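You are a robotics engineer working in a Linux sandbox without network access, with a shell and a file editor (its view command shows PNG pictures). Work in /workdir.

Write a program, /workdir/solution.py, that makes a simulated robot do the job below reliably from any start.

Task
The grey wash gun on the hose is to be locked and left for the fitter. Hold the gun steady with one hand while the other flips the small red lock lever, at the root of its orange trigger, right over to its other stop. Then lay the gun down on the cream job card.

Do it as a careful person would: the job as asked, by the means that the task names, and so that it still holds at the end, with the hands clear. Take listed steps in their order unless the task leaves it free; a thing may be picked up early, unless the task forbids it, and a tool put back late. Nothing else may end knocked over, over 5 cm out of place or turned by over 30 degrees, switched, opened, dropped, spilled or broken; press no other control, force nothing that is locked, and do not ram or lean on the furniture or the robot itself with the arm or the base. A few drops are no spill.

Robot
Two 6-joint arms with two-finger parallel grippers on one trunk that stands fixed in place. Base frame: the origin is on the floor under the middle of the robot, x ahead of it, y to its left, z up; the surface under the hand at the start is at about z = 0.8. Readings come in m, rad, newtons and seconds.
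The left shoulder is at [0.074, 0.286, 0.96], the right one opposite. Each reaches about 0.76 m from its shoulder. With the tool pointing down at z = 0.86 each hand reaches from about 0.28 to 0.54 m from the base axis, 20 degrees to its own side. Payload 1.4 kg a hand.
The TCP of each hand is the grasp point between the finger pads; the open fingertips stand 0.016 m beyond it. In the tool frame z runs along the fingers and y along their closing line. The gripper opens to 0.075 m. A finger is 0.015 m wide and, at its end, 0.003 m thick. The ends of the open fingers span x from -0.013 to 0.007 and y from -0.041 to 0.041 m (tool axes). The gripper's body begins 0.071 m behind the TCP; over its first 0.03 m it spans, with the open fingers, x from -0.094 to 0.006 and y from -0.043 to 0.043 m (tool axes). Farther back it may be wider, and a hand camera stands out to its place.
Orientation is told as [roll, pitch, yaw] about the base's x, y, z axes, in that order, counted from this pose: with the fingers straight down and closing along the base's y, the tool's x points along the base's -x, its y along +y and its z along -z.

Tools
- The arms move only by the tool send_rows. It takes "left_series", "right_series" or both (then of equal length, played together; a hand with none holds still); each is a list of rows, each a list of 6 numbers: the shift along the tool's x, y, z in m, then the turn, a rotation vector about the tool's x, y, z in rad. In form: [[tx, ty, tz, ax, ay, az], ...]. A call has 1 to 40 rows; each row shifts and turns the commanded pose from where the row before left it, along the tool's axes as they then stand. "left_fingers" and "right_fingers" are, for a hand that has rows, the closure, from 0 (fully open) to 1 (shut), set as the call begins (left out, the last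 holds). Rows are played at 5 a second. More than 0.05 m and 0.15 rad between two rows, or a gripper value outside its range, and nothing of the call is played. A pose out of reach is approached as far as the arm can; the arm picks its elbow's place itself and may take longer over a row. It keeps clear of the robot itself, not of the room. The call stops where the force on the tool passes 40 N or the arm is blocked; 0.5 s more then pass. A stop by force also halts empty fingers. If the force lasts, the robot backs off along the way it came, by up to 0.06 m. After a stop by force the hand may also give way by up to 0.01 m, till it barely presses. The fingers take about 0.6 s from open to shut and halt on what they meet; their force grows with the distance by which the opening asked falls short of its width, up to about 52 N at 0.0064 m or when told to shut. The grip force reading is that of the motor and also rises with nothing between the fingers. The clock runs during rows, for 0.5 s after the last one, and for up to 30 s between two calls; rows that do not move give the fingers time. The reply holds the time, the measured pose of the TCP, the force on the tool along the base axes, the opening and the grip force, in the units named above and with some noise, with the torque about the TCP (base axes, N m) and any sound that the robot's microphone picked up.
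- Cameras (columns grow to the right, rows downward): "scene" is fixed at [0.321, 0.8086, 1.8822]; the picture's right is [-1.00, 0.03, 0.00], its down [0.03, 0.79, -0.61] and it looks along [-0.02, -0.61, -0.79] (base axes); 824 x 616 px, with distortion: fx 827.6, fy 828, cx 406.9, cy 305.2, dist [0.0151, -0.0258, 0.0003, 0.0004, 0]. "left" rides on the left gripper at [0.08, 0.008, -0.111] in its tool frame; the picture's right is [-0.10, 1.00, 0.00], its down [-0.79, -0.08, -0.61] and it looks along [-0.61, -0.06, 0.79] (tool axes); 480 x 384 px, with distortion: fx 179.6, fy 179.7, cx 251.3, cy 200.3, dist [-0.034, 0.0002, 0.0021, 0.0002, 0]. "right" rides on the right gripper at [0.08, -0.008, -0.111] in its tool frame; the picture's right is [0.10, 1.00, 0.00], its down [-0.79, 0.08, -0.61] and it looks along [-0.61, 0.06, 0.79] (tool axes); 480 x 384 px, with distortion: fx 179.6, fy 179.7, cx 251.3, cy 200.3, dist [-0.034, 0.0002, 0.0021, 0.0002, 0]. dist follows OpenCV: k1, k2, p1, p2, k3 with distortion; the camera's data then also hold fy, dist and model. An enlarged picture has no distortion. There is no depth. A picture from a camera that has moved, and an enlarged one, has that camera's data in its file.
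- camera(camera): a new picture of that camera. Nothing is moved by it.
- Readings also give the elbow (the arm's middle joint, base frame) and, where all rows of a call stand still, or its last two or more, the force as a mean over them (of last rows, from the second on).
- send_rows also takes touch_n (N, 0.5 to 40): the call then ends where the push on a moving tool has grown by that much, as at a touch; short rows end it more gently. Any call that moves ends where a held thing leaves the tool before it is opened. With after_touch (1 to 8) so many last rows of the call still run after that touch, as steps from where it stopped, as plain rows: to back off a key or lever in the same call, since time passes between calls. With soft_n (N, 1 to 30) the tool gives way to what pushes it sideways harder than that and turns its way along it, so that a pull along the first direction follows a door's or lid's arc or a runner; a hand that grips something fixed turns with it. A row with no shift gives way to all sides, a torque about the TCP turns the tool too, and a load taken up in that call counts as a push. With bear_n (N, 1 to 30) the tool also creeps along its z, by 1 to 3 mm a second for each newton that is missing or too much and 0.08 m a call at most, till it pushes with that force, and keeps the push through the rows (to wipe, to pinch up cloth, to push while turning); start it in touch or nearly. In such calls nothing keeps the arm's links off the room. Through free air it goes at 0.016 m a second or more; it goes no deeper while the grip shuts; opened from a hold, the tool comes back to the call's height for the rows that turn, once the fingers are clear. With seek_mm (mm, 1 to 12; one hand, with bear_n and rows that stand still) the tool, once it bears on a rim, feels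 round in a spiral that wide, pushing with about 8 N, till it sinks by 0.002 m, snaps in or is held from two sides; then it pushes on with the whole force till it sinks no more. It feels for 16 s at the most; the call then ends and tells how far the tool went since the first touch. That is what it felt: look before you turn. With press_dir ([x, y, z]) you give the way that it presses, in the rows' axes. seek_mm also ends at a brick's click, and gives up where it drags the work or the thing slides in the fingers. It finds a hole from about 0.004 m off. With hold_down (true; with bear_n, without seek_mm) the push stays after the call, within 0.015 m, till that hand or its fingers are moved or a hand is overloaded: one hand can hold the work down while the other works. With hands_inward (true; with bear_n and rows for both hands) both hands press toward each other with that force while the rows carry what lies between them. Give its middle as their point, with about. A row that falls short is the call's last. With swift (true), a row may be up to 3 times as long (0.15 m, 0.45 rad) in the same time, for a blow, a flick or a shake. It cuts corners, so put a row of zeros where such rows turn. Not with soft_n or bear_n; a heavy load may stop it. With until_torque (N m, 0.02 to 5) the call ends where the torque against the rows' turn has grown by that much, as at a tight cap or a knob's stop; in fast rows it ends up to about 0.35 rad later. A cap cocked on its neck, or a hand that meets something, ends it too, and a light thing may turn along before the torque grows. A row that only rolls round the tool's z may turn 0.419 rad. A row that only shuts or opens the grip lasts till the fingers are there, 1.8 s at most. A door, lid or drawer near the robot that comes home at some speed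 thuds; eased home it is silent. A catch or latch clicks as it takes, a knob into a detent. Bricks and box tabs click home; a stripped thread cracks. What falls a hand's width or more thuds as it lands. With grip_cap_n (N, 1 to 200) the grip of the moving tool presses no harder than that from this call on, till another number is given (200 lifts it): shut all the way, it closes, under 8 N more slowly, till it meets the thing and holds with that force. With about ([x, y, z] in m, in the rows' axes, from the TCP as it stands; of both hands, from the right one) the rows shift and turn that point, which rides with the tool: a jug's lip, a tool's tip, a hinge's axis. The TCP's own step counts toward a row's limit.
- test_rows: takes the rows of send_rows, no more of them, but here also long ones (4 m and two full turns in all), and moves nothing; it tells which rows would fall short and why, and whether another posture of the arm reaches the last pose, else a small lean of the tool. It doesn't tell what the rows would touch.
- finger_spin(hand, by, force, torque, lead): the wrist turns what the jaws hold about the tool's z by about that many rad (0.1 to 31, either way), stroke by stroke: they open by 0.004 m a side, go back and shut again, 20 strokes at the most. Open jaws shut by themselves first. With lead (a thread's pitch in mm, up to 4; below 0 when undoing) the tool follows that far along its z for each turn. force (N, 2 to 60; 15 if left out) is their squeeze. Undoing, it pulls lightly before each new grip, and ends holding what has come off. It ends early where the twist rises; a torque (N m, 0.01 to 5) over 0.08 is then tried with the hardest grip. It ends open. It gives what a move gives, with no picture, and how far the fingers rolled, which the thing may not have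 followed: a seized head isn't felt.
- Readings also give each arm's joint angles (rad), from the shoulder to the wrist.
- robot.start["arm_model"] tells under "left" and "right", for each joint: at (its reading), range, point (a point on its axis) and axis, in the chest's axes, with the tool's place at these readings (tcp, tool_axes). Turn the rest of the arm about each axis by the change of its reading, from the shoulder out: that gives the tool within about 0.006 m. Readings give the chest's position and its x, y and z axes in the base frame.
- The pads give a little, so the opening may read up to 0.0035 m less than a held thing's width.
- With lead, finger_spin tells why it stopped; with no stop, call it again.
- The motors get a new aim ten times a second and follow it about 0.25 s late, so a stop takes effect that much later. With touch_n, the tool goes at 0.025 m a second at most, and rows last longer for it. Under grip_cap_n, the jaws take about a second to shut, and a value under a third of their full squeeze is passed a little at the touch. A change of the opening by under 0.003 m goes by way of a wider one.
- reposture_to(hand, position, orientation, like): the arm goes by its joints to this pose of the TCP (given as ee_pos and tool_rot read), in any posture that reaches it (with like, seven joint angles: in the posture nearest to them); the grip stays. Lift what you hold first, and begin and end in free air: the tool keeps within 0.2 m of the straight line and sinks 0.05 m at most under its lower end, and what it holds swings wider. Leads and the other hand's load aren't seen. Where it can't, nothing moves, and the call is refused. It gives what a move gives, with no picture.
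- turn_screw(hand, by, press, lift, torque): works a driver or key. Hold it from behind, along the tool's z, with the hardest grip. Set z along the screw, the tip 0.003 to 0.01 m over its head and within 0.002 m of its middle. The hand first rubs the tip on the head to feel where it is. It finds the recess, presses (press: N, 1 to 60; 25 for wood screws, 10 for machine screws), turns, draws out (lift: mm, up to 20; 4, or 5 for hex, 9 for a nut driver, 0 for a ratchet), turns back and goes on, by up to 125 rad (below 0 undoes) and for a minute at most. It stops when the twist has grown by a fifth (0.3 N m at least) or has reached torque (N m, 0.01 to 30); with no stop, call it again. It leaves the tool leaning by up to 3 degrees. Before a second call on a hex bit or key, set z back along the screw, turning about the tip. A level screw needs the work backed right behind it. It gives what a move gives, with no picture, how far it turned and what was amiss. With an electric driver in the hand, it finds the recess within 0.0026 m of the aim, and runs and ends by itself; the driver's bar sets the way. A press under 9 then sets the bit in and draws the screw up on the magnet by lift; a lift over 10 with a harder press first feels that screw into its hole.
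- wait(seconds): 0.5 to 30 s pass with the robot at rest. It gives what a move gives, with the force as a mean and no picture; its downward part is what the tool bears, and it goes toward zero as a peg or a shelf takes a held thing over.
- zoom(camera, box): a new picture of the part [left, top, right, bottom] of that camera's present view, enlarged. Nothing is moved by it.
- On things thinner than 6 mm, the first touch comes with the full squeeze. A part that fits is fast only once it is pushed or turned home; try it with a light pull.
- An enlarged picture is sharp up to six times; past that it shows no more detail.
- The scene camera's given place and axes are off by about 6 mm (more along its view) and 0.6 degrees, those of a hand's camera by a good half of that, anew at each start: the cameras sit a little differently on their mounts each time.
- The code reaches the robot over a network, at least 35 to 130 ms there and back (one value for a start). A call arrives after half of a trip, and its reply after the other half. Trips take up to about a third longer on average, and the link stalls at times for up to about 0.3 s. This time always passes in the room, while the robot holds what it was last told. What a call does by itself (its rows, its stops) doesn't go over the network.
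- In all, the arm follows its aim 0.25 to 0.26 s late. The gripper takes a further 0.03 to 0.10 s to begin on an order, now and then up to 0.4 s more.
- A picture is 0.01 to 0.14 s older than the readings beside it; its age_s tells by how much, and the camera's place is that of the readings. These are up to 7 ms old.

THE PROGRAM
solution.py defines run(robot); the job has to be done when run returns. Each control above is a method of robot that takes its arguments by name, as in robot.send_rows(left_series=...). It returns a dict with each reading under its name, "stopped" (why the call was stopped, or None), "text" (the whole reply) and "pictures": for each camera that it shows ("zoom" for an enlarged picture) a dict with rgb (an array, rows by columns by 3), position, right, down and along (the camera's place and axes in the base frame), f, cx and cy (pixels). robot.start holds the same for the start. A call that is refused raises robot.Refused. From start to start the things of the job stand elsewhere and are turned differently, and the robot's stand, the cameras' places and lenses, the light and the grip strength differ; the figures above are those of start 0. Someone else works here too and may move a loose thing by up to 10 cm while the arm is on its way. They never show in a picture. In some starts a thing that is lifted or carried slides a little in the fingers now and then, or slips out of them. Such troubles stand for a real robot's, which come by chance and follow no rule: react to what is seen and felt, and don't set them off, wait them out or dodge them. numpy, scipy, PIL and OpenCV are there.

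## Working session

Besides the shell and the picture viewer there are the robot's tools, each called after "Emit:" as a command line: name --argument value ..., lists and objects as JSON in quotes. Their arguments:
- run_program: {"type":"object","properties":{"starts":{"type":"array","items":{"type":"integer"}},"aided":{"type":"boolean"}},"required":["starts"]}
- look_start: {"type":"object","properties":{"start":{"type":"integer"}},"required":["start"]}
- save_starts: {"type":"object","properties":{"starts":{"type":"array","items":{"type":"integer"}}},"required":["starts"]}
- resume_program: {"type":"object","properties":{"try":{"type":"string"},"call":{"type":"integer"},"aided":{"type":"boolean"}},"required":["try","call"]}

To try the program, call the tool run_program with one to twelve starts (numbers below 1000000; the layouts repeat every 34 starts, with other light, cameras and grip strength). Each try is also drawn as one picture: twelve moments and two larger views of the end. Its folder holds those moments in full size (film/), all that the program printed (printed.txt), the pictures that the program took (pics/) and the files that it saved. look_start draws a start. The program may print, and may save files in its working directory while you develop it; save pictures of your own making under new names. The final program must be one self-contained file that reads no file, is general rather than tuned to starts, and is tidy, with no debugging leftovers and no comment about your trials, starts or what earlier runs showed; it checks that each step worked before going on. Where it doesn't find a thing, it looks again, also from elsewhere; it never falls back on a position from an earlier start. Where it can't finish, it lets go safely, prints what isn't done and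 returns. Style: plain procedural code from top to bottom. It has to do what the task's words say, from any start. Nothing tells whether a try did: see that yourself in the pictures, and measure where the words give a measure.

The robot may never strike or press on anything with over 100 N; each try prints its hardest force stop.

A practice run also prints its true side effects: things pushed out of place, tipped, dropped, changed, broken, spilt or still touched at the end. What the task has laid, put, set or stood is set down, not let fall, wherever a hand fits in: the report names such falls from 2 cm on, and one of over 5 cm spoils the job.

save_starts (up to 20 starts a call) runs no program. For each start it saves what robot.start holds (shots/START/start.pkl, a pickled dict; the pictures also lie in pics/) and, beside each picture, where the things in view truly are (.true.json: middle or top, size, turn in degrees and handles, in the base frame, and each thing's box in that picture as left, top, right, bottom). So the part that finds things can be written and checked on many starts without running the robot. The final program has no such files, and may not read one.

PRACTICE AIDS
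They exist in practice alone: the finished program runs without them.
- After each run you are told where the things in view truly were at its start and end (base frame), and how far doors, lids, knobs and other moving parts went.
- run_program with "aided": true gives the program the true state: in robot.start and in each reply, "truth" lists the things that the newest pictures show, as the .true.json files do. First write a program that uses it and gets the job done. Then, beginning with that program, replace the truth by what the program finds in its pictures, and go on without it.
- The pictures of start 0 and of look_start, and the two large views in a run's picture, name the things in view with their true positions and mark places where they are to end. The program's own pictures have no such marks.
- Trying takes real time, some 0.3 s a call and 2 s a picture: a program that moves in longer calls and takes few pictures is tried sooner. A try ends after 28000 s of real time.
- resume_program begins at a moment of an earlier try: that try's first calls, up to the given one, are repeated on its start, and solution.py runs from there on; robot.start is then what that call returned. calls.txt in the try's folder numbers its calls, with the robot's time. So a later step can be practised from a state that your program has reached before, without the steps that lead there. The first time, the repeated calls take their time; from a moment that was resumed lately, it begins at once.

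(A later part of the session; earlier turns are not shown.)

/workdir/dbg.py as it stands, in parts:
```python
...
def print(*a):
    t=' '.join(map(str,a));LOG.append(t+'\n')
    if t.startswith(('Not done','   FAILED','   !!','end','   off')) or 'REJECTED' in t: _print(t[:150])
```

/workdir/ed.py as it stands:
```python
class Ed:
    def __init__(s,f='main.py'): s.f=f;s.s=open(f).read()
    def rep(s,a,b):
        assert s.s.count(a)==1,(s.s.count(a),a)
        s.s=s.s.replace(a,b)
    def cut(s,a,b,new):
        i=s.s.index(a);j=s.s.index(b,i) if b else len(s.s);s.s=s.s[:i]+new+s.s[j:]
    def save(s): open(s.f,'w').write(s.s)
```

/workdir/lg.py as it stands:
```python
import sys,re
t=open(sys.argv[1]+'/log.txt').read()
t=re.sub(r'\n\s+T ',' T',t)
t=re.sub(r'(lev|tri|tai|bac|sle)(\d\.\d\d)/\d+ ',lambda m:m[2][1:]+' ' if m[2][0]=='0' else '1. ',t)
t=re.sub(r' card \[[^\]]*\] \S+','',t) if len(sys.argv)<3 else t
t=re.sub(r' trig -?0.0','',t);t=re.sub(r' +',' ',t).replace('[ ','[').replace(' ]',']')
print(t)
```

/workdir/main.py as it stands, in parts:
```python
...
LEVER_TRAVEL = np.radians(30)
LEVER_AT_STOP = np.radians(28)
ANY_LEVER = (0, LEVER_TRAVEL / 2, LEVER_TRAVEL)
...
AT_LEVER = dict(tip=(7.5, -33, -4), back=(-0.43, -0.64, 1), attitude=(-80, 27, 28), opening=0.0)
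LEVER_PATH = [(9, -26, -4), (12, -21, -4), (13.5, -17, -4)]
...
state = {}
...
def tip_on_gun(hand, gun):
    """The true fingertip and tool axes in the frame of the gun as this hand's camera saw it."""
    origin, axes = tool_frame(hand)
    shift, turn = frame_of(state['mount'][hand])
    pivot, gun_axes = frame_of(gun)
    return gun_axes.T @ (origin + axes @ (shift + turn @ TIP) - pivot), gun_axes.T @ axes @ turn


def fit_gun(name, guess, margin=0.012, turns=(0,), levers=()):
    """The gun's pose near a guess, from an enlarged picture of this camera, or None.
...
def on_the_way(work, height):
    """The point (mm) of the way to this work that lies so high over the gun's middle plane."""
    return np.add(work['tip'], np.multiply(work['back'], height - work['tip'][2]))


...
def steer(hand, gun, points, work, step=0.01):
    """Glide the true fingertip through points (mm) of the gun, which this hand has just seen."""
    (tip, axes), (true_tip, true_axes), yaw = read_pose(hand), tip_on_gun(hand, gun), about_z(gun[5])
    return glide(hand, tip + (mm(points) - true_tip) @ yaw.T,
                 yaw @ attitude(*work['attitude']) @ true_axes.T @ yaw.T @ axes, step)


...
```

View /workdir/v/ends.png

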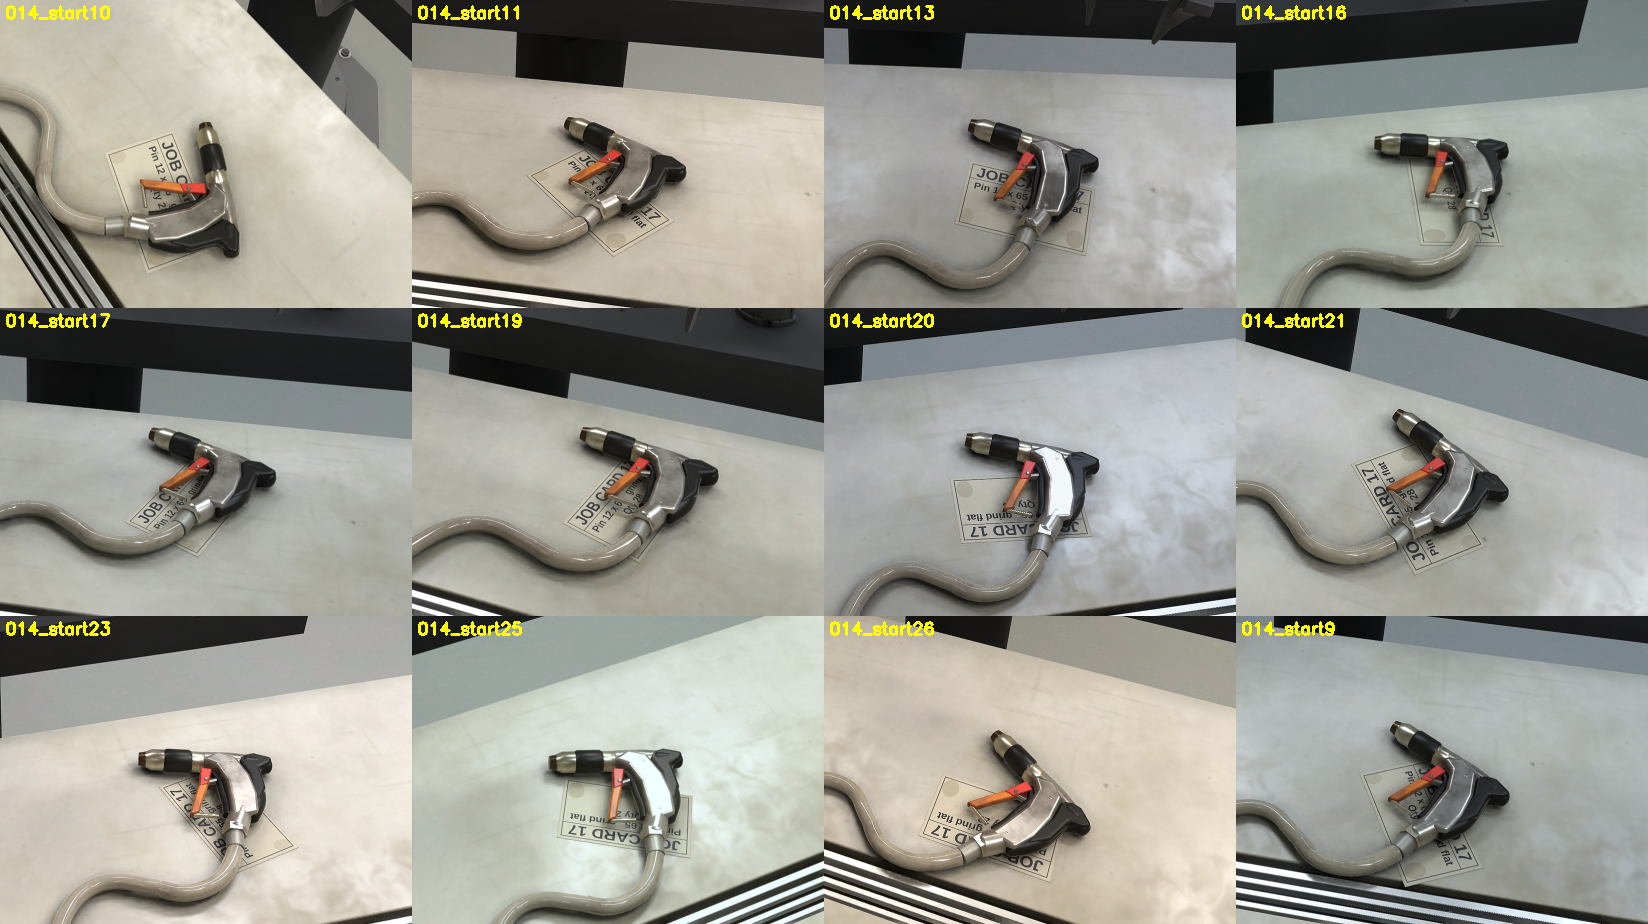

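```bash
cd /workdir && python3 lg.py runs/014_start11 | sed -n '/push_lever/,/bring_over/p' | sed -E 's/ att \[[^]]*\]//; s/ foot.*//; s/ ax \[[^]]*\]//' | cut -c1-200; echo; grep -h -B3 -A1 "rise\|go_to_rest right" runs/014_start*/log.txt | grep "look.*right" | awk '{print}' | sed -E 's/.*\] \[([^]]*)\].*lev([0-9.]+).*/\1 \2/' | awk '{print $4,$5}' | tr '\n' ';'
```

```text
66.5 > push_lever
66.5 > hover right
 look24 right [353.2 -92.5 827.6] [3.7 -4.7 3.2 0.] .96 .89 .89 .64 .67 tip [-16.4 -69.7 50.8] T[350. -94. 813.] lock -0.0 yaw 2
68.5 > close_in right
70.5 glide right [343. -145.3 850.] err [1.5 0.5 2.] F [0.2, -1.3, 1.8] w 0.0 
 look25 right [350.4 -93.3 827.2] [4. -4.6 3.5 0.] .91 .89 .90 .68 .64 tip [-3.1 -52.3 26.5] T[350. -94. 813.] lock -0.0 yaw 2
72.2 glide right [348.8 -133.4 834.5] err [-1.5 -0.6 -1.3] F [-0.8, -1.5, 1.2] w 0.0 
 look26 right [349.7 -94.1 826.2] [4. -4.5 3.5 0.] .94 .90 .89 .69 .67 tip [-0.5 -42.2 7.8] T[350. -95. 813.] lock -0.0 yaw 3
73.8 glide right [354.7 -124.4 821.5] err [1.6 -0.2 1.2] F [-2.0, -1.8, 1.8] w 0.0 
 look27 right [349. -94.6 825.4] [4. -4.4 3.5 0.] .91 .88 .91 .69 .67 tip [8.9 -33.6 -3.4] T[350. -95. 813.] lock -0.0 yaw 3
75.6 glide right [355.9 -117. 822.1] err [1.9 -2.6 -1.7] F [0.0, -1.9, 0.9] w 0.0 
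 look28 right [342.3 -96.8 824.3] [4. -3.2 1.8 1.5] .84 .80 .93 .73 .79 tip [18.4 -26.6 -5.2] T[344. -97. 813.] lock 2.2 yaw -0
77.5 glide right [351.2 -114.2 821.6] err [4.6 -3.5 -0.9] F [4.4, -2.7, -2.8] w 0.0 
 look29 right [340.3 -95. 824.7] [4.1 -2.6 1.6 1.4] .83 .83 .90 .73 .80 tip [18.4 -26.6 -5.1] T[342. -96. 812.] lock 2.1 yaw -0
79.3 glide right [350.7 -108.3 821.9] err [4.2 -5. -0.9] F [3.3, -3.9, -2.7] w 0.0 
 look30 right [337.1 -91.4 824.1] [3.6 -2.6 1.7 6.4] .76 .86 .88 .75 .84 tip [20.5 -25.8 -4.7] T[339. -93. 812.] lock 7.2 yaw -0
81.6 glide right [348.1 -103.2 821.6] err [7.3 -4.8 -1.1] F [4.2, -6.2, 3.3] w 0.0 
 look31 right [335. -88.8 823.6] [3.5 -2.4 1.3 15.3] .71 .88 .90 .74 .86 tip [23.4 -23. -4.9] T[337. -92. 812.] lock 16.1 yaw 0
83.8 glide right [345.8 -100.7 821.4] err [6.7 -4.2 -0.2] F [4.2, -8.2, -1.6] w 0.0 
 look32 right [332.5 -85.4 824.8] [3.9 -2.2 0.1 15.2] .72 .78 .89 .76 .87 tip [23.5 -22.9 -5.1] T[335. -89. 812.] lock 15.8 yaw -1
87.2 glide right [323.2 -134.9 853.3] err [-21.9 13.6 5.1] F [2.6, 1.8, -3.2] w 0.0 
 look33 right [333.1 -89.7 826.7] [2.5 -2.6 -1.9 0.6] .96 .90 .81 .71 .70 tip [-25.5 -33.5 31.7] T[331. -91. 812.] lock 0.0 yaw -2
87.2 > go_to_rest right
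89.9 > go_to_rest right
 look34 left [329.2 -84. 813.4] [-0.3 0.7 -1.1 0.6] .65 .92 .89 .86 .84 tip [51.9 21.3 -7.5] T[331. -91. 812.] lock 0.0 yaw -2
91.2 > push_lever
91.2 > hover right
 look35 right [334.7 -87.8 827.2] [2.3 -2.6 -1.9 0.6] .94 .91 .89 .71 .71 tip [-17. -72.5 47.2] T[331. -91. 812.] lock 0.0 yaw -2
93.2 > close_in right
95.3 glide right [321.9 -138.5 851.6] err [-1.7 -0.5 -1.2] F [-2.5, -1.0, 2.3] w 0.0 
 look36 right [330.9 -88.5 825.7] [2.4 -2.5 -1.3 0.6] .95 .89 .93 .72 .75 tip [-4.9 -52.7 24.9] T[331. -91. 812.] lock 0.0 yaw -3
96.9 glide right [327.3 -127.8 834.4] err [1.2 0.4 1.2] F [-4.6, -2.0, 3.1] w 0.0 
 look37 right [330.9 -88.8 824.7] [2.4 -2.6 -1.3 0.6] .93 .88 .93 .71 .76 tip [2.6 -41.1 10.3] T[331. -91. 812.] lock 0.0 yaw -3
98.5 glide right [333.6 -119.3 821.2] err [-1.5 -0.8 -0.6] F [-2.9, -1.7, 2.5] w 0.0 
 look38 right [330.3 -89.5 824.8] [2.5 -2.5 -1.3 0.6] .90 .89 .90 .72 .72 tip [5.9 -33.8 -5.2] T[331. -91. 812.] lock 0.0 yaw -3
100.2 glide right [335.3 -112.3 821.8] err [-0.4 -0.4 -0.1] F [-3.4, -3.2, 1.1] w 0.0 
 look39 right [329.7 -89. 824.3] [2.4 -2.4 -1.2 0.9] .81 .86 .87 .75 .80 tip [9.3 -26.7 -4.] T[331. -91. 812.] lock 0.8 yaw -3
101.9 glide right [337.7 -107.1 821.7] err [0. -0.6 -1.1] F [-2.3, -2.3, 2.0] w 0.0 
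 look40 right [329.8 -89.2 824.2] [2.6 -2.4 -1.1 16.7] .63 .80 .80 .77 .83 tip [11.9 -21.6 -5.3] T[331. -91. 812.] lock 17.1 yaw -3
103.3 glide right [339.5 -103.2 821.9] err [-0.6 -0.8 -1.9] F [-2.5, -2.7, 0.8] w 0.0 
 look41 right [330.3 -89. 823.4] [3. -2.5 -0.9 30.] .73 .84 .79 .78 .87 tip [12.3 -18.2 -5.2] T[331. -91. 812.] lock 29.2 yaw -3
104.8 glide right [340.6 -101.3 821.2] err [-2.7 -1.7 -2.2] F [-2.8, -3.3, 0.7] w 0.0 
 look42 right [329.9 -88.7 823.5] [3. -2.4 -0.8 30.9] .65 .90 .80 .78 .87 tip [11.7 -17.5 -6.4] T[331. -91. 812.] lock 30.0 yaw -3
108.2 glide right [319.9 -138.1 852.4] err [4.6 2.9 5.6] F [1.3, 2.4, -0.5] w 0.0 
 look43 right [332.6 -90.2 826.4] [2.3 -2.7 -1.5 29.7] .75 .94 .89 .73 .77 tip [-1.6 -46.7 31.4] T[331. -91. 812.] lock 30.0 yaw -3
110.0 glide right [318.1 -144.8 870.] err [-0. -0.1 -1.] F [3.0, 1.6, -1.4] w 0.0 
110.0 > go_to_rest right
112.0 > bring_over_card left

29.4 0.76;0.6 0.96;29.7 0.75;29.5 0.77;28.9 0.75;29.4 0.78;29.5 0.80;29.1 0.76;29.5 0.76;29.4 0.75;29.6 0.78;30. 0.69;29.3 0.81;
```

```bash
cd /workdir && python3 lg.py runs/014_start11 | sed -n '/take left/,/push_lever/p' | sed -E 's/ att \[[^]]*\]//; s/ foot.*//; s/ (\.[0-9]{2}|1\.)( (\.[0-9]{2}|1\.)){4}//' | cut -c1-200 | tail -18; ls runs/014_start11; grep -n "" runs/014_start11/calls.txt | sed -n 75,95p | cut -c1-200
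```

```text
 look18 left [342.6 -100.1 812.2] [-0.1 0.3 20. 0.1] tip [50.1 23. -7.2] T[344. -107. 812.] ax [0.0, 0.01] lock 0.0 yaw 18
50.8 > set_fingers left
 width 0.0471
 look19 left [341.3 -98.3 812.7] [-0.6 0. 18.7 0.] tip [50.5 20.1 -7.8] T[343. -105. 812.] ax [0.0, 0.02] lock 0.0 yaw 17
52.8 > carry left
55.0 glide left [386.5 -67.3 827.8] err [-4.9 7.1 -13.7] F [0.1, 0.6, -4.9] w 0.0471 
 look20 left [336.7 -91.4 820.7] [1.3 1.3 18.6 0.] tip [50.2 20.3 -7.5] T[338. -98. 819.] ax [0.03, -0.02] lock 0.0 yaw 17
56.7 glide left [381.6 -60.2 828.1] err [0.1 0.8 -3.6] F [0.4, 0.4, -4.5] w 0.0471 
 look21 left [336.5 -90.9 831.1] [1.7 1.7 18.6 0.] tip [50.6 20.4 -7.4] T[338. -98. 829.] ax [0.03, -0.02] lock 0.0 yaw 18
58.4 glide left [382.9 -73.4 828.1] err [14.2 5.6 4.2] F [1.3, 1.5, -3.9] w 0.0471 
 look22 left [345.2 -86. 837.2] [2. -0.8 3.6 0.] tip [50.4 19.9 -7.5] T[348. -92. 835.] ax [-0.03, -0.03] lock 0.0 yaw 2
58.4 > set_down left
60.8 glide left [397.1 -67.8 804.8] err [0.8 -1.4 6.9] F [4.6, -0.8, 0.2] w 0.0471 
62.0 glide left [397.1 -67.8 804.8] err [1. -1.6 5.2] F [-0.7, 3.8, 1.1] w 0.0471 
63.1 glide left [397.1 -67.8 804.8] err [1.1 -1.6 4.7] F [1.1, 2.2, 2.2] w 0.0471 
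63.1 > go_to_rest right
 look23 left [346.3 -88.3 814.] [1.4 -1.1 3.6 0.] tip [50.6 20.5 -7.2] T[350. -94. 813.] ax [-0.03, -0.02] lock -0.0 yaw 2
66.5 > push_lever
calls.txt
film
film.png
fit01.pkl
fit01_scene.jpg
fit02.pkl
fit02_scene.jpg
fit03.pkl
fit03_right.jpg
fit04.pkl
fit04_right.jpg
fit05.pkl
fit05_right.jpg
fit06.pkl
fit06_right.jpg
fit07.pkl
fit07_right.jpg
fit08.pkl
fit08_right.jpg
fit09.pkl
fit09_right.jpg
fit10.pkl
fit10_right.jpg
fit11.pkl
fit11_right.jpg
fit12.pkl
fit12_right.jpg
fit13.pkl
fit13_scene.jpg
fit14.pkl
fit14_left.jpg
fit15.pkl
fit15_left.jpg
fit16.pkl
fit16_left.jpg
fit17.pkl
fit17_left.jpg
fit18.pkl
fit18_left.jpg
fit19.pkl
fit19_left.jpg
fit20.pkl
fit20_left.jpg
fit21.pkl
fit21_left.jpg
fit22.pkl
fit22_left.jpg
fit23.pkl
fit23_left.jpg
fit24.pkl
fit24_right.jpg
fit25.pkl
fit25_right.jpg
fit26.pkl
fit26_right.jpg
fit27.pkl
fit27_right.jpg
fit28.pkl
fit28_right.jpg
fit29.pkl
fit29_right.jpg
fit30.pkl
fit30_right.jpg
fit31.pkl
fit31_right.jpg
fit32.pkl
fit32_right.jpg
fit33.pkl
fit33_right.jpg
fit34.pkl
fit34_left.jpg
fit35.pkl
fit35_right.jpg
fit36.pkl
fit36_right.jpg
fit37.pkl
fit37_right.jpg
fit38.pkl
fit38_right.jpg
fit39.pkl
fit39_right.jpg
fit40.pkl
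fit40_right.jpg
fit41.pkl
fit41_right.jpg
fit42.pkl
fit42_right.jpg
fit43.pkl
fit43_right.jpg
fit44.pkl
fit44_left.jpg
fit45.pkl
fit45_left.jpg
fit46.pkl
fit46_left.jpg
fit47.pkl
fit47_left.jpg
fit48.pkl
fit48_scene.jpg
fit49.pkl
fit49_scene.jpg
log.txt
pics
printed.txt
solution.py
75:75 70.5 s zoom
76:76 72.2 s send_rows
77:77 72.3 s zoom
78:78 73.8 s send_rows
79:79 73.9 s zoom
80:80 75.6 s send_rows
81:81 75.7 s zoom
82:82 77.5 s send_rows
83:83 77.5 s zoom
84:84 79.3 s send_rows
85:85 79.4 s zoom
86:86 81.6 s send_rows
87:87 81.6 s zoom
88:88 83.8 s send_rows
89:89 83.8 s zoom
90:90 87.2 s send_rows
91:91 87.2 s zoom
92:92 89.9 s send_rows
93:93 91.2 s send_rows
94:94 91.3 s zoom
95:95 91.5 s test_rows
```

```bash
cd /workdir && python3 - <<'E'
import re,glob,numpy as np
for d in sorted(glob.glob('runs/01[1-4]_*')):
    try: L=open(d+'/log.txt').read()
    except: continue
    for seg in L.split('> push_lever')[1:]:
        seg=seg.split('> go_to_rest')[0]
        T=np.array([[float(x) for x in m] for m in re.findall(r'T \[\s*(\S+)\s+(\S+)\s+(\S+)\].*lock (\S+) .*yaw (\S+)',seg)])
        tips=np.array([[float(x) for x in m] for m in re.findall(r'tip \[\s*(\S+)\s+(\S+)\s+(\S+?)\s*\]',seg)])
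        low=tips[tips[:,2]<0]
        print(d[5:],'gun range',np.ptp(T[:,:2],axis=0),'yaw',np.ptp(T[:,4]),'lock',T[-1,3],' '.join(f'({a:.0f},{b:.0f})' for a,b,c in low))
E
```

```text
011_start0 gun range [0. 0.] yaw 0.0 lock 30.0 (7,-34) (8,-26) (13,-22) (13,-17) (13,-16) (13,-16)
011_start1 gun range [1. 1.] yaw 1.0 lock 30.0 (4,-34) (10,-26) (10,-23) (12,-18) (12,-17) (12,-17)
011_start14 gun range [0. 1.] yaw 1.0 lock 30.0 (8,-33) (10,-25) (10,-22) (13,-19) (15,-16) (14,-16)
012_start12 gun range [0. 0.] yaw 0.0 lock 30.0 (7,-35) (11,-26) (10,-22) (14,-19) (14,-18) (14,-18)
012_start15 gun range [0. 1.] yaw 1.0 lock 30.0 (6,-35) (10,-26) (10,-22) (12,-18) (14,-18)
012_start2 gun range [0. 1.] yaw 1.0 lock 30.0 (5,-33) (11,-26) (10,-22) (9,-18) (15,-17) (14,-16)
012_start22 gun range [0. 0.] yaw 0.0 lock 30.0 (6,-34) (10,-27) (10,-21) (15,-18) (13,-16) (13,-16)
012_start31 gun range [0. 1.] yaw 0.0 lock 30.0 (6,-33) (10,-26) (10,-21) (12,-17) (15,-17) (15,-17)
013_start15 gun range [0. 0.] yaw 0.0 lock 30.0 (7,-33) (7,-26) (10,-22) (15,-19) (14,-18)
013_start2 gun range [1. 0.] yaw 0.0 lock 30.0 (8,-34) (9,-26) (11,-22) (12,-18) (15,-17) (12,-16)
013_start27 gun range [0. 0.] yaw 0.0 lock 30.0 (8,-34) (10,-26) (9,-22) (13,-19) (13,-18)
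013_start3 gun range [0. 0.] yaw 0.0 lock 30.0 (8,-33) (8,-33) (8,-26) (12,-23) (14,-19) (14,-19)
013_start4 gun range [1. 0.] yaw 1.0 lock 30.0 (7,-33) (9,-27) (10,-22) (12,-18) (12,-17) (12,-17)
013_start5 gun range [0. 0.] yaw 0.0 lock 30.0 (8,-34) (10,-26) (11,-23) (15,-17) (14,-17)
013_start6 gun range [1. 0.] yaw 0.0 lock 30.0 (9,-34) (8,-26) (10,-22) (16,-18) (14,-17)
013_start8 gun range [0. 1.] yaw 1.0 lock 30.0 (8,-34) (9,-26) (9,-23) (16,-19) (14,-19) (13,-18)
014_start10 gun range [0. 0.] yaw 0.0 lock 30.0 (9,-34) (10,-26) (10,-23) (13,-19) (12,-18)
014_start11 gun range [19.  8.] yaw 5.0 lock 0.0 (9,-34) (18,-27) (18,-27) (20,-26) (23,-23) (24,-23)
014_start11 gun range [0. 0.] yaw 1.0 lock 30.0 (6,-34) (9,-27) (12,-22) (12,-18) (12,-18)
014_start13 gun range [0. 0.] yaw 0.0 lock 30.0 (8,-33) (10,-26) (11,-22) (13,-18) (14,-17) (14,-17)
014_start16 gun range [0. 0.] yaw 0.0 lock 30.0 (9,-35) (10,-25) (9,-22) (16,-19) (12,-18)
014_start17 gun range [1. 1.] yaw 1.0 lock 30.0 (10,-33) (11,-27) (8,-22) (14,-19) (13,-19)
014_start19 gun range [1. 0.] yaw 1.0 lock 30.0 (8,-33) (8,-26) (9,-22) (14,-19) (14,-19)
014_start20 gun range [0. 0.] yaw 0.0 lock 30.0 (6,-35) (10,-26) (9,-23) (15,-19) (14,-19)
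014_start21 gun range [0. 1.] yaw 1.0 lock 30.0 (8,-33) (10,-26) (9,-23) (12,-18) (12,-19) (13,-19)
014_start23 gun range [0. 1.] yaw 1.0 lock 30.0 (10,-33) (9,-26) (9,-23) (12,-18) (12,-18)
014_start25 gun range [0. 0.] yaw 0.0 lock 30.0 (8,-34) (9,-26) (10,-22) (13,-18) (14,-18)
014_start26 gun range [1. 0.] yaw 0.0 lock 30.0 (8,-34) (8,-24) (11,-22) (14,-19) (13,-19) (13,-19)
014_start9 gun range [0. 0.] yaw 0.0 lock 30.0 (8,-34) (10,-26) (8,-22) (15,-20) (12,-19)
```

```bash
cd /workdir && python3 - <<'E'
from ed import Ed
e=Ed()
e.rep("GUN_MIDDLE = np.array([50, -5, 0]) / 1000","GUN_MIDDLE = np.array([46, -1, 0]) / 1000")
e.rep("min(0.014 + 0.003 * attempt, 0.025)","min(0.012 + 0.003 * attempt, 0.025)")
e.cut("    for point in LEVER_PATH + [","    gun = fit_gun('right', gun, levers=ANY_LEVER)",'''    tip = AT_LEVER['tip']
    for point in LEVER_PATH:
        before = gun[6]
        seen = fit_gun('right', gun, levers=(before,)) if steer('right', gun, point, AT_LEVER, 0.003) else None
        if seen is None:
            break
        gun, tip = seen, 1000 * tip_on_gun('right', seen)[0]
        state['lever'] = np.clip(gun[6], 0, LEVER_TRAVEL)
        off_track = abs(tip[0] - point[0]) > 6
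        if off_track or (gun[6] > LEVER_AT_STOP and gun[6] - before < np.radians(1)):
            break
    steer('right', gun, [(tip[0], *AT_LEVER['tip'][1:]), on_the_way(AT_LEVER, 27)], AT_LEVER, 0.006)
''')
e.rep("(13.5, -17, -4)]","(13.5, -17, -4), (14, -15.5, -4), (14, -15.5, -4)]")
e.save()
E
cat > trick.py <<'E'


# ---- emulated wrong beliefs (practice only)
import hashlib
TR={'gun':0,'laid':False}
def _rng():
    return np.random.default_rng(int(hashlib.md5(state['robot'].start['pictures']['scene']['rgb'].tobytes()).hexdigest()[:8],16))
_fg=find_gun
def find_gun():
    g=_fg();TR['gun']+=1
    if TR['gun'] in(1,2):
        a=_rng().uniform(0.5,4.0);g=g.copy();g[:2]+=0.1*np.array([np.cos(a),np.sin(a)])*[0.6,1];print('   !! gun belief',g[:2]*1000)
    return g
def _cardoff():
    r=_rng();r.uniform();a=r.uniform(0,6.28);return 0.095*np.array([np.cos(a),np.sin(a)])
_fc=follow_card
def follow_card(name,pose):
    c=_fc(name,pose)
    if c is not None and name=='scene' and not TR['laid']: c=c+_cardoff();print('   !! card belief',c*1000)
    return c
_bo=bring_over_card
def bring_over_card(*a):
    ok=_bo(*a);TR['laid']=True;return ok
E
cat main.py dbg.py trick.py > solution.py; python3 -m py_compile solution.py
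```

```text
(no output)
```

Emit:
run_program --starts '[28,29,30,32,33,7,18,24]' --aided true

```text
start 28: the program ran to its end; ended at 140 s after 141 calls; force stops 0; side effects: none; picture: runs/015_start28/film.png
truly, at the start (base frame, m): wash gun middle [0.459, -0.078, 0.811], turned -120.0 degrees; trigger lock middle [0.405, -0.078, 0.812], turned to 0.0 degrees (shut 0.0, open 30.0); job card middle [0.459, 0.203, 0.8], turned -142.0 degrees; wash gun trigger middle [0.436, -0.086, 0.812], turned to -0.0 degrees (shut 0.0, open 14.0); sponge middle [0.32, -0.44, 0.816]; spray bottle trigger middle [0.337, -0.546, 1.025], turned to -0.0 degrees (shut 0.0, open 20.0); spray bottle middle [0.35, -0.58, 0.935], turned -70.0 degrees
truly, at the end (base frame, m): wash gun middle [0.475, 0.184, 0.812], turned -145.0 degrees; trigger lock middle [0.432, 0.209, 0.812], turned to 30.0 degrees (shut 0.0, open 30.0); job card middle [0.459, 0.201, 0.8], turned -142.0 degrees; wash gun trigger middle [0.451, 0.187, 0.812], turned to -0.0 degrees (shut 0.0, open 14.0); sponge middle [0.32, -0.44, 0.816]; spray bottle trigger middle [0.337, -0.546, 1.025], turned to -0.0 degrees (shut 0.0, open 20.0); spray bottle middle [0.35, -0.58, 0.935], turned -70.0 degrees
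truly, parts that move: trigger lock turns from 0 (shut) to 30 (open) degrees: 0 at the start, 0 to 30 on the way, 30 at the end; wash gun trigger turns from 0 (shut) to 14 (open) degrees: -0 at the start, -0 to -0 on the way, -0 at the end; spray bottle trigger turns from 0 (shut) to 20 (open) degrees: -0 at the start, -0 to -0 on the way, -0 at the end
   !! gun belief [337.2 -20.6]
   !! gun belief [337.2 -20.5]
   !! card belief [511.6 130.4]
   !! card belief [511.5 130.7]
   !! card belief [511.6 130.4]
   off [-53.8  78. ]
   off [-6.3  0.4]
end 136.3

start 29: the program ran to its end; ended at 109 s after 110 calls; force stops 0; side effects: none; picture: runs/015_start29/film.png
truly, at the start (base frame, m): wash gun middle [0.459, -0.178, 0.811], turned -120.0 degrees; trigger lock middle [0.405, -0.178, 0.812], turned to 0.0 degrees (shut 0.0, open 30.0); job card middle [0.468, 0.017, 0.8], turned 81.0 degrees; wash gun trigger middle [0.436, -0.186, 0.812], turned to -0.0 degrees (shut 0.0, open 14.0); sponge middle [0.32, -0.54, 0.816]; spray bottle middle [0.35, -0.68, 0.935], turned -70.0 degrees
truly, at the end (base frame, m): wash gun middle [0.482, -0.001, 0.812], turned -145.0 degrees; trigger lock middle [0.437, 0.021, 0.812], turned to 30.0 degrees (shut 0.0, open 30.0); job card middle [0.468, 0.015, 0.8], turned 81.0 degrees; wash gun trigger middle [0.458, 0.0, 0.812], turned to -0.0 degrees (shut 0.0, open 14.0); sponge middle [0.32, -0.54, 0.816]; spray bottle middle [0.35, -0.68, 0.935], turned -70.0 degrees; pin rack middle [0.665, 0.32, 0.812], turned -90.0 degrees
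truly, parts that move: trigger lock turns from 0 (shut) to 30 (open) degrees: 0 at the start, 0 to 30 on the way, 30 at the end; wash gun trigger turns from 0 (shut) to 14 (open) degrees: -0 at the start, -0 to -0 on the way, -0 at the end
   !! gun belief [ 330.  -172.9]
   !! gun belief [ 330.  -172.9]
   off [-4.9  1. ]
end 106.0

start 30: the program ran to its end; ended at 184 s after 192 calls; force stops 0; side effects: none; picture: runs/015_start30/film.png
truly, at the start (base frame, m): wash gun middle [0.459, -0.128, 0.811], turned -120.0 degrees; trigger lock middle [0.405, -0.128, 0.812], turned to 0.0 degrees (shut 0.0, open 30.0); job card middle [0.36, 0.339, 0.8], turned -44.0 degrees; wash gun trigger middle [0.436, -0.136, 0.812], turned to -0.0 degrees (shut 0.0, open 14.0); sponge middle [0.32, -0.49, 0.816]
truly, at the end (base frame, m): wash gun middle [0.378, 0.328, 0.812], turned -129.0 degrees; trigger lock middle [0.329, 0.338, 0.812], turned to 30.0 degrees (shut 0.0, open 30.0); job card middle [0.363, 0.337, 0.8], turned -46.0 degrees; wash gun trigger middle [0.354, 0.323, 0.812], turned to -0.0 degrees (shut 0.0, open 14.0); sponge middle [0.32, -0.49, 0.816]; spray bottle middle [0.35, -0.63, 0.935], turned -70.0 degrees; pin rack middle [0.665, 0.37, 0.812], turned -90.0 degrees
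truly, parts that move: trigger lock turns from 0 (shut) to 30 (open) degrees: 0 at the start, 0 to 30 on the way, 30 at the end; wash gun trigger turns from 0 (shut) to 14 (open) degrees: -0 at the start, -0 to -0 on the way, -0 at the end
   !! gun belief [ 349.2 -174. ]
   !! gun belief [ 349.2 -174. ]
   look3 right REJECTED [ 391.6 -136.9  820.7] [ 0.5 -0.1  0.4 -0.9] lev0.00/32 tri0.00/37 tai0.11/20 bac0.17/21 sle0.07/65 tip [ 11.  -14.5  54.8] at
   !! card belief [293.4 405.1]
   !! card belief [293.4 405.2]
   !! card belief [293.3 405.2]
   !! card belief [293.3 405.2]
   off [ 24.9 -42.4]
   !! ['stopped in row 6 (left hand): the held thing left the tool; the commanded pose is now the measured one']
   FAILED carry
   FAILED bring_over_card
   off [-3. -2.]
end 180.4

start 32: the program ran to its end; ended at 191 s after 207 calls; force stops 0; side effects: none; picture: runs/015_start32/film.png
truly, at the start (base frame, m): wash gun middle [0.509, -0.128, 0.811], turned -120.0 degrees; trigger lock middle [0.455, -0.129, 0.812], turned to 0.0 degrees (shut 0.0, open 30.0); job card middle [0.384, 0.081, 0.8], turned 146.0 degrees; wash gun trigger middle [0.486, -0.136, 0.812], turned to -0.0 degrees (shut 0.0, open 14.0); sponge middle [0.37, -0.49, 0.816]; spray bottle middle [0.4, -0.63, 0.935], turned -70.0 degrees
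truly, at the end (base frame, m): wash gun middle [0.393, 0.078, 0.812], turned -117.0 degrees; trigger lock middle [0.343, 0.08, 0.812], turned to 30.0 degrees (shut 0.0, open 30.0); job card middle [0.382, 0.083, 0.8], turned 146.0 degrees; wash gun trigger middle [0.371, 0.069, 0.812], turned to -0.0 degrees (shut 0.0, open 14.0); sponge middle [0.37, -0.49, 0.816]
truly, parts that move: trigger lock turns from 0 (shut) to 30 (open) degrees: 0 at the start, 0 to 30 on the way, 30 at the end; wash gun trigger turns from 0 (shut) to 14 (open) degrees: -0 at the start, -0 to -0 on the way, -0 at the end
   !! gun belief [455.6 -20.3]
   !! gun belief [455.6 -20.3]
   look3 left REJECTED [462.4 -42.7 812.9] [-0.2  0.1  5.2 -0.8] lev0.00/31 tri0.00/51 tai0.00/51 bac0.00/36 sle0.34/63 tip [42.7 32.3 65. ] att [-15.
   FAILED hover
   FAILED close_in
   FAILED take
   !! card belief [314.9 146.6]
   !! card belief [314.8 146.6]
   off [20.1 -3.2]
   FAILED carry
   FAILED bring_over_card
   off [ 2.2 -3.7]
end 188.3

start 33: the program ran to its end; ended at 144 s after 142 calls; force stops 0; side effects: none; picture: runs/015_start33/film.png
truly, at the start (base frame, m): wash gun middle [0.509, -0.078, 0.811], turned -120.0 degrees; trigger lock middle [0.455, -0.079, 0.812], turned to 0.0 degrees (shut 0.0, open 30.0); job card middle [0.461, 0.164, 0.8], turned -167.0 degrees; wash gun trigger middle [0.486, -0.086, 0.812], turned to -0.0 degrees (shut 0.0, open 14.0); sponge middle [0.37, -0.44, 0.816]; spray bottle trigger middle [0.387, -0.546, 1.025], turned to -0.0 degrees (shut 0.0, open 20.0)
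truly, at the end (base frame, m): wash gun middle [0.476, 0.145, 0.812], turned -148.0 degrees; trigger lock middle [0.43, 0.165, 0.812], turned to 30.0 degrees (shut 0.0, open 30.0); job card middle [0.461, 0.162, 0.8], turned -172.0 degrees; wash gun trigger middle [0.452, 0.145, 0.812], turned to -0.0 degrees (shut 0.0, open 14.0); sponge middle [0.37, -0.44, 0.816]; spray bottle trigger middle [0.387, -0.546, 1.025], turned to -0.0 degrees (shut 0.0, open 20.0); spray bottle middle [0.4, -0.58, 0.935], turned -70.0 degrees
truly, parts that move: trigger lock turns from 0 (shut) to 30 (open) degrees: 0 at the start, 0 to 30 on the way, 30 at the end; wash gun trigger turns from 0 (shut) to 14 (open) degrees: -0 at the start, -0 to -0 on the way, -0 at the end; spray bottle trigger turns from 0 (shut) to 20 (open) degrees: -0 at the start, -0 to -0 on the way, -0 at the end
   !! gun belief [387.6 -39.7]
   !! gun belief [387.5 -39.8]
   !! card belief [364.2 168. ]
   !! card belief [364.1 167.7]
   !! card belief [364.2 167.9]
   !! card belief [364.1 168. ]
   off [ 97.4 -12.7]
   off [-4.   0.9]
end 141.5

start 7: the program ran to its end; ended at 158 s after 156 calls; force stops 0; side effects: none; picture: runs/015_start7/film.png
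truly, at the start (base frame, m): wash gun middle [0.509, -0.178, 0.811], turned -120.0 degrees; trigger lock middle [0.455, -0.179, 0.812], turned to 0.0 degrees (shut 0.0, open 30.0); job card middle [0.481, 0.179, 0.8], turned -73.0 degrees; wash gun trigger middle [0.486, -0.186, 0.812], turned to -0.0 degrees (shut 0.0, open 14.0); sponge middle [0.37, -0.54, 0.816]
truly, at the end (base frame, m): wash gun middle [0.495, 0.161, 0.812], turned -140.0 degrees; trigger lock middle [0.448, 0.181, 0.812], turned to 30.0 degrees (shut 0.0, open 30.0); job card middle [0.481, 0.178, 0.8], turned -73.0 degrees; wash gun trigger middle [0.47, 0.161, 0.812], turned to -0.0 degrees (shut 0.0, open 14.0); sponge middle [0.37, -0.54, 0.816]; spray bottle middle [0.4, -0.68, 0.935], turned -70.0 degrees
truly, parts that move: trigger lock turns from 0 (shut) to 30 (open) degrees: 0 at the start, 0 to 30 on the way, 30 at the end; wash gun trigger turns from 0 (shut) to 14 (open) degrees: -0 at the start, -0 to -0 on the way, -0 at the end
   !! gun belief [ 376.1 -176.8]
   !! gun belief [ 376.1 -176.8]
   look3 right REJECTED [ 402.7 -157.   820.7] [-1.6 -0.8  6.6 -0.6] lev0.00/32 tri0.24/42 tai0.00/39 bac0.26/27 sle0.07/54 tip [16.4 -2.7 51.8] att [
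   !! card belief [398.5 117.6]
   !! card belief [398.4 117.7]
   !! card belief [398.4 117.6]
   off [62.5 57.8]
   off [-3.4  3.8]
end 155.1

start 18: the program ran to its end; ended at 107 s after 107 calls; force stops 0; side effects: none; picture: runs/015_start18/film.png
truly, at the start (base frame, m): wash gun middle [0.459, -0.078, 0.811], turned -120.0 degrees; trigger lock middle [0.405, -0.078, 0.812], turned to 0.0 degrees (shut 0.0, open 30.0); job card middle [0.386, 0.2, 0.8], turned 134.0 degrees; wash gun trigger middle [0.436, -0.086, 0.812], turned to -0.0 degrees (shut 0.0, open 14.0); sponge middle [0.32, -0.44, 0.816]
truly, at the end (base frame, m): wash gun middle [0.408, 0.184, 0.812], turned -128.0 degrees; trigger lock middle [0.359, 0.194, 0.812], turned to 30.0 degrees (shut 0.0, open 30.0); job card middle [0.386, 0.2, 0.8], turned 134.0 degrees; wash gun trigger middle [0.384, 0.179, 0.812], turned to -0.0 degrees (shut 0.0, open 14.0); sponge middle [0.32, -0.44, 0.816]; spray bottle middle [0.35, -0.58, 0.935], turned -70.0 degrees
truly, parts that move: trigger lock turns from 0 (shut) to 30 (open) degrees: 0 at the start, 0 to 30 on the way, 30 at the end; wash gun trigger turns from 0 (shut) to 14 (open) degrees: -0 at the start, -0 to -0 on the way, -0 at the end
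   !! gun belief [408.7  23.3]
   !! gun belief [408.7  23.3]
   look3 left REJECTED [408.7  28.5 823.2] [ 0.4 -0.9  3.5 -0.6] lev0.00/34 tri0.00/55 tai0.00/51 bac0.09/37 sle0.34/72 tip [42.9 10.3 50.9] att [-13.
   !! card belief [474.8 213.3]
   !! card belief [474.8 213.2]
   !! card belief [474.8 213.3]
   off [-8.7  4.1]
end 104.3

start 24: the program ran to its end; ended at 159 s after 168 calls; force stops 0; side effects: none; picture: runs/015_start24/film.png
truly, at the start (base frame, m): wash gun middle [0.559, -0.128, 0.811], turned -120.0 degrees; trigger lock middle [0.505, -0.129, 0.812], turned to 0.0 degrees (shut 0.0, open 30.0); job card middle [0.525, 0.271, 0.8], turned -17.0 degrees; wash gun trigger middle [0.536, -0.136, 0.812], turned to -0.0 degrees (shut 0.0, open 14.0); sponge middle [0.42, -0.49, 0.816]
truly, at the end (base frame, m): wash gun middle [0.538, 0.245, 0.812], turned -170.0 degrees; trigger lock middle [0.497, 0.273, 0.812], turned to 30.0 degrees (shut 0.0, open 30.0); job card middle [0.526, 0.27, 0.8], turned -20.0 degrees; wash gun trigger middle [0.515, 0.249, 0.812], turned to -0.0 degrees (shut 0.0, open 14.0); sponge middle [0.42, -0.49, 0.816]
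truly, parts that move: trigger lock turns from 0 (shut) to 30 (open) degrees: 0 at the start, 0 to 30 on the way, 30 at the end; wash gun trigger turns from 0 (shut) to 14 (open) degrees: -0 at the start, -0 to -0 on the way, -0 at the end
   !! gun belief [ 446.5 -149.6]
   !! gun belief [ 446.5 -149.6]
   !! ['stopped in row 13 (right hand): the held thing left the tool; the commanded pose is now the measured one']
   FAILED carry
   !! card belief [505.8 349.6]
   !! card belief [505.9 349.6]
   !! card belief [505.9 349.7]
   off [-4.9  9.5]
end 156.2
```

```bash
cd /workdir && python3 lg.py runs/015_start32 x | sed -E 's/ att \[[^]]*\]//; s/ (\.[0-9]{2}|1\.)( (\.[0-9]{2}|1\.)){4}//; s/ lock 30.0//' | cut -c1-230 > /tmp/l.txt; sed -n 10,22p /tmp/l.txt; echo ...; grep -n "FAILED carry" /tmp/l.txt; n=$(grep -n "FAILED carry" /tmp/l.txt | cut -d: -f1); sed -n "$((n-45)),$((n+8))p" /tmp/l.txt | grep -v go_to_rest
```

```text
7.3 > find_gun
 look2 scene [452.1 -118.5 815.4] [0.1 0.1 0.3 -0.8] T[449. -119. 812.] ax [0.01, 0.01] lock 0.0 yaw -0 foot 0.798 card [384. 81.] 146.0
 !! gun belief [455.6 -20.3]
7.3 > go_to_rest left
7.3 > go_to_rest right
7.3 > take left
7.3 > hover left
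 look3 left REJECTED [462.4 -42.7 812.9] [-0.2 0.1 5.2 -0.8] tip [42.7 32.3 65.] T[449. -119. 812.] ax [0.01, 0.01] lock 0.0 yaw -0 foot 0.798 card [384. 81.] 146.0
 look4 left [440.9 -120.7 808.6] [0. -1. -3. -0.8] tip [56.3 117.4 67.9] T[449. -119. 812.] ax [0.01, 0.01] lock 0.0 yaw -0 foot 0.798 card [384. 81.] 146.0
 unreachable left_series left hand would fall short: row 2 (row 2: the arm can't take that pose from this posture; short by 0.039 m and 0.017 rad; no clear posture reaches the last pose from here; it does with the tool turned
12.1 > go_to_rest left
 unreachable left_series left hand would fall short: row 7 (row 7: the arm can't take that pose from this posture; short by 0.024 m and 0.0 rad; no clear posture reaches the last pose from here; it does with the tool turned b
 FAILED hover
...
199: FAILED carry
 look42 left [312.8 78.4 832.1] [-3.9 4. 3.8 30.] tip [52.9 21.8 -4.6] T[314. 81. 835.] ax [0.07, 0.08] yaw 8 foot 0.805 card [384. 81.] 146.0
122.0 > let_go left
122.0 > set_down left
124.0 glide left [363.4 107.6 802.6] err [3.4 -2.4 7.] F [-0.3, -0.5, 3.6] w 0.0454 
125.2 glide left [363.4 107.6 802.6] err [3.1 -1.7 6.1] F [-4.4, 2.4, 7.1] w 0.0452 
125.2 > set_fingers left
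 width 0.0553
128.8 glide left [368.7 104. 870.] err [1.3 -1.5 -2.8] F [0.6, -0.2, -2.9] w 0.0553 
130.8 > find_gun
 look43 scene [318.6 78.1 814.7] [0.6 -0.1 5.8 29.] T[317. 79. 812.] ax [0.0, 0.0] yaw 6 foot 0.799 card [384. 81.] 146.0
 look44 scene [318.8 78.1 814.9] [0.6 -0.2 5.8 29.] T[317. 79. 812.] ax [0.0, 0.0] yaw 6 foot 0.799 card [384. 81.] 146.0
 follow scene [384.8 78.6] marks 260 T [317. 79. 812.] ax [0.0, 0.0] yaw 6 foot 0.799 card [384. 81.] 146.0
 off [20.1 -3.2]
130.8 > let_go left
130.8 > let_go right
130.8 > find_gun
 look45 scene [318.6 78.1 814.7] [0.6 -0.1 5.8 29.1] T[317. 79. 812.] ax [0.0, 0.0] yaw 6 foot 0.799 card [384. 81.] 146.0
130.8 > take left
130.8 > hover left
 look46 left [315.2 77.9 809.5] [-1.2 0.1 1.4 29.1] tip [42.7 17.5 60.6] T[317. 79. 812.] ax [0.0, 0.0] yaw 6 foot 0.799 card [384. 81.] 146.0
137.6 > close_in left
139.9 glide left [363.5 105.3 839.2] err [1.4 -1.3 2.9] F [-1.8, 0.2, 2.2] w 0.0602 
 look47 left [315.7 78.2 808.3] [-0.2 -0.4 2. 29.1] tip [50.1 19.2 29.6] T[317. 79. 812.] ax [0.0, 0.0] yaw 6 foot 0.799 card [384. 81.] 146.0
141.6 glide left [363.7 106.4 821.5] err [1. 1.9 0.7] F [1.4, -0.3, 2.4] w 0.0602 
 look48 left [314.6 76.8 807.8] [-0.2 -0.5 1.6 29.1] tip [51. 25.3 9.9] T[317. 79. 812.] ax [0.0, 0.0] yaw 6 foot 0.799 card [384. 81.] 146.0
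142.8 glide left [362.8 104.5 821.3] err [-0.6 0.1 -0.7] F [0.1, 0.8, 3.3] w 0.0602 
 look49 left [314.6 76.6 808.1] [0. -0.5 1.6 29.1] tip [48.4 22. 7.9] T[317. 79. 812.] ax [0.0, 0.0] yaw 6 foot 0.799 card [384. 81.] 146.0
144.4 glide left [362.8 105.6 804.4] err [2.6 -2.6 3.8] F [0.5, -0.8, 2.9] w 0.0602 
 look50 left [315.4 76.9 808.3] [0.6 -0.2 2. 29.1] tip [50.8 19.7 -4.7] T[317. 79. 812.] ax [0.0, 0.0] yaw 6 foot 0.799 card [384. 81.] 146.0
145.7 glide left [363.5 106.2 804.5] err [1.6 -1. 0.2] F [-3.0, 2.9, 2.8] w 0.0602 
 look51 left [315. 77.2 808.3] [0.4 -0.2 2. 29.1] tip [51. 21.6 -8.] T[317. 79. 812.] ax [0.0, 0.0] yaw 6 foot 0.799 card [384. 81.] 146.0
145.7 > set_fingers left
 width 0.0466
 look52 left [314.6 81.2 808.3] [0. -0.3 0.1 30.] tip [51.1 21. -8.3] T[316. 84. 812.] ax [0.0, 0.01] yaw 3 foot 0.798 card [385. 81.] 146.0
147.7 > bring_over_card left
 follow left None marks 260 T [316. 84. 812.] ax [0.0, 0.01] yaw 3 foot 0.798 card [385. 81.] 146.0
 follow scene [381.8 78.3] marks 260 T [316. 84. 812.] ax [0.0, 0.01] yaw 3 foot 0.798 card [385. 81.] 146.0
147.7 > carry left
151.4 glide left [365.7 106.8 826.4] err [2.1 -0.3 -1.4] F [1.3, -0.3, -1.8] w 0.0302 
 FAILED carry
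 FAILED bring_over_card
151.4 > let_go left
151.4 > set_fingers left
 width 0.0402
154.8 glide left [365.8 107.2 870.] err [-1.4 1. -3.6] F [-0.2, 1.4, -2.7] w 0.0402 
154.8 > let_go left
154.8 > let_go right
```

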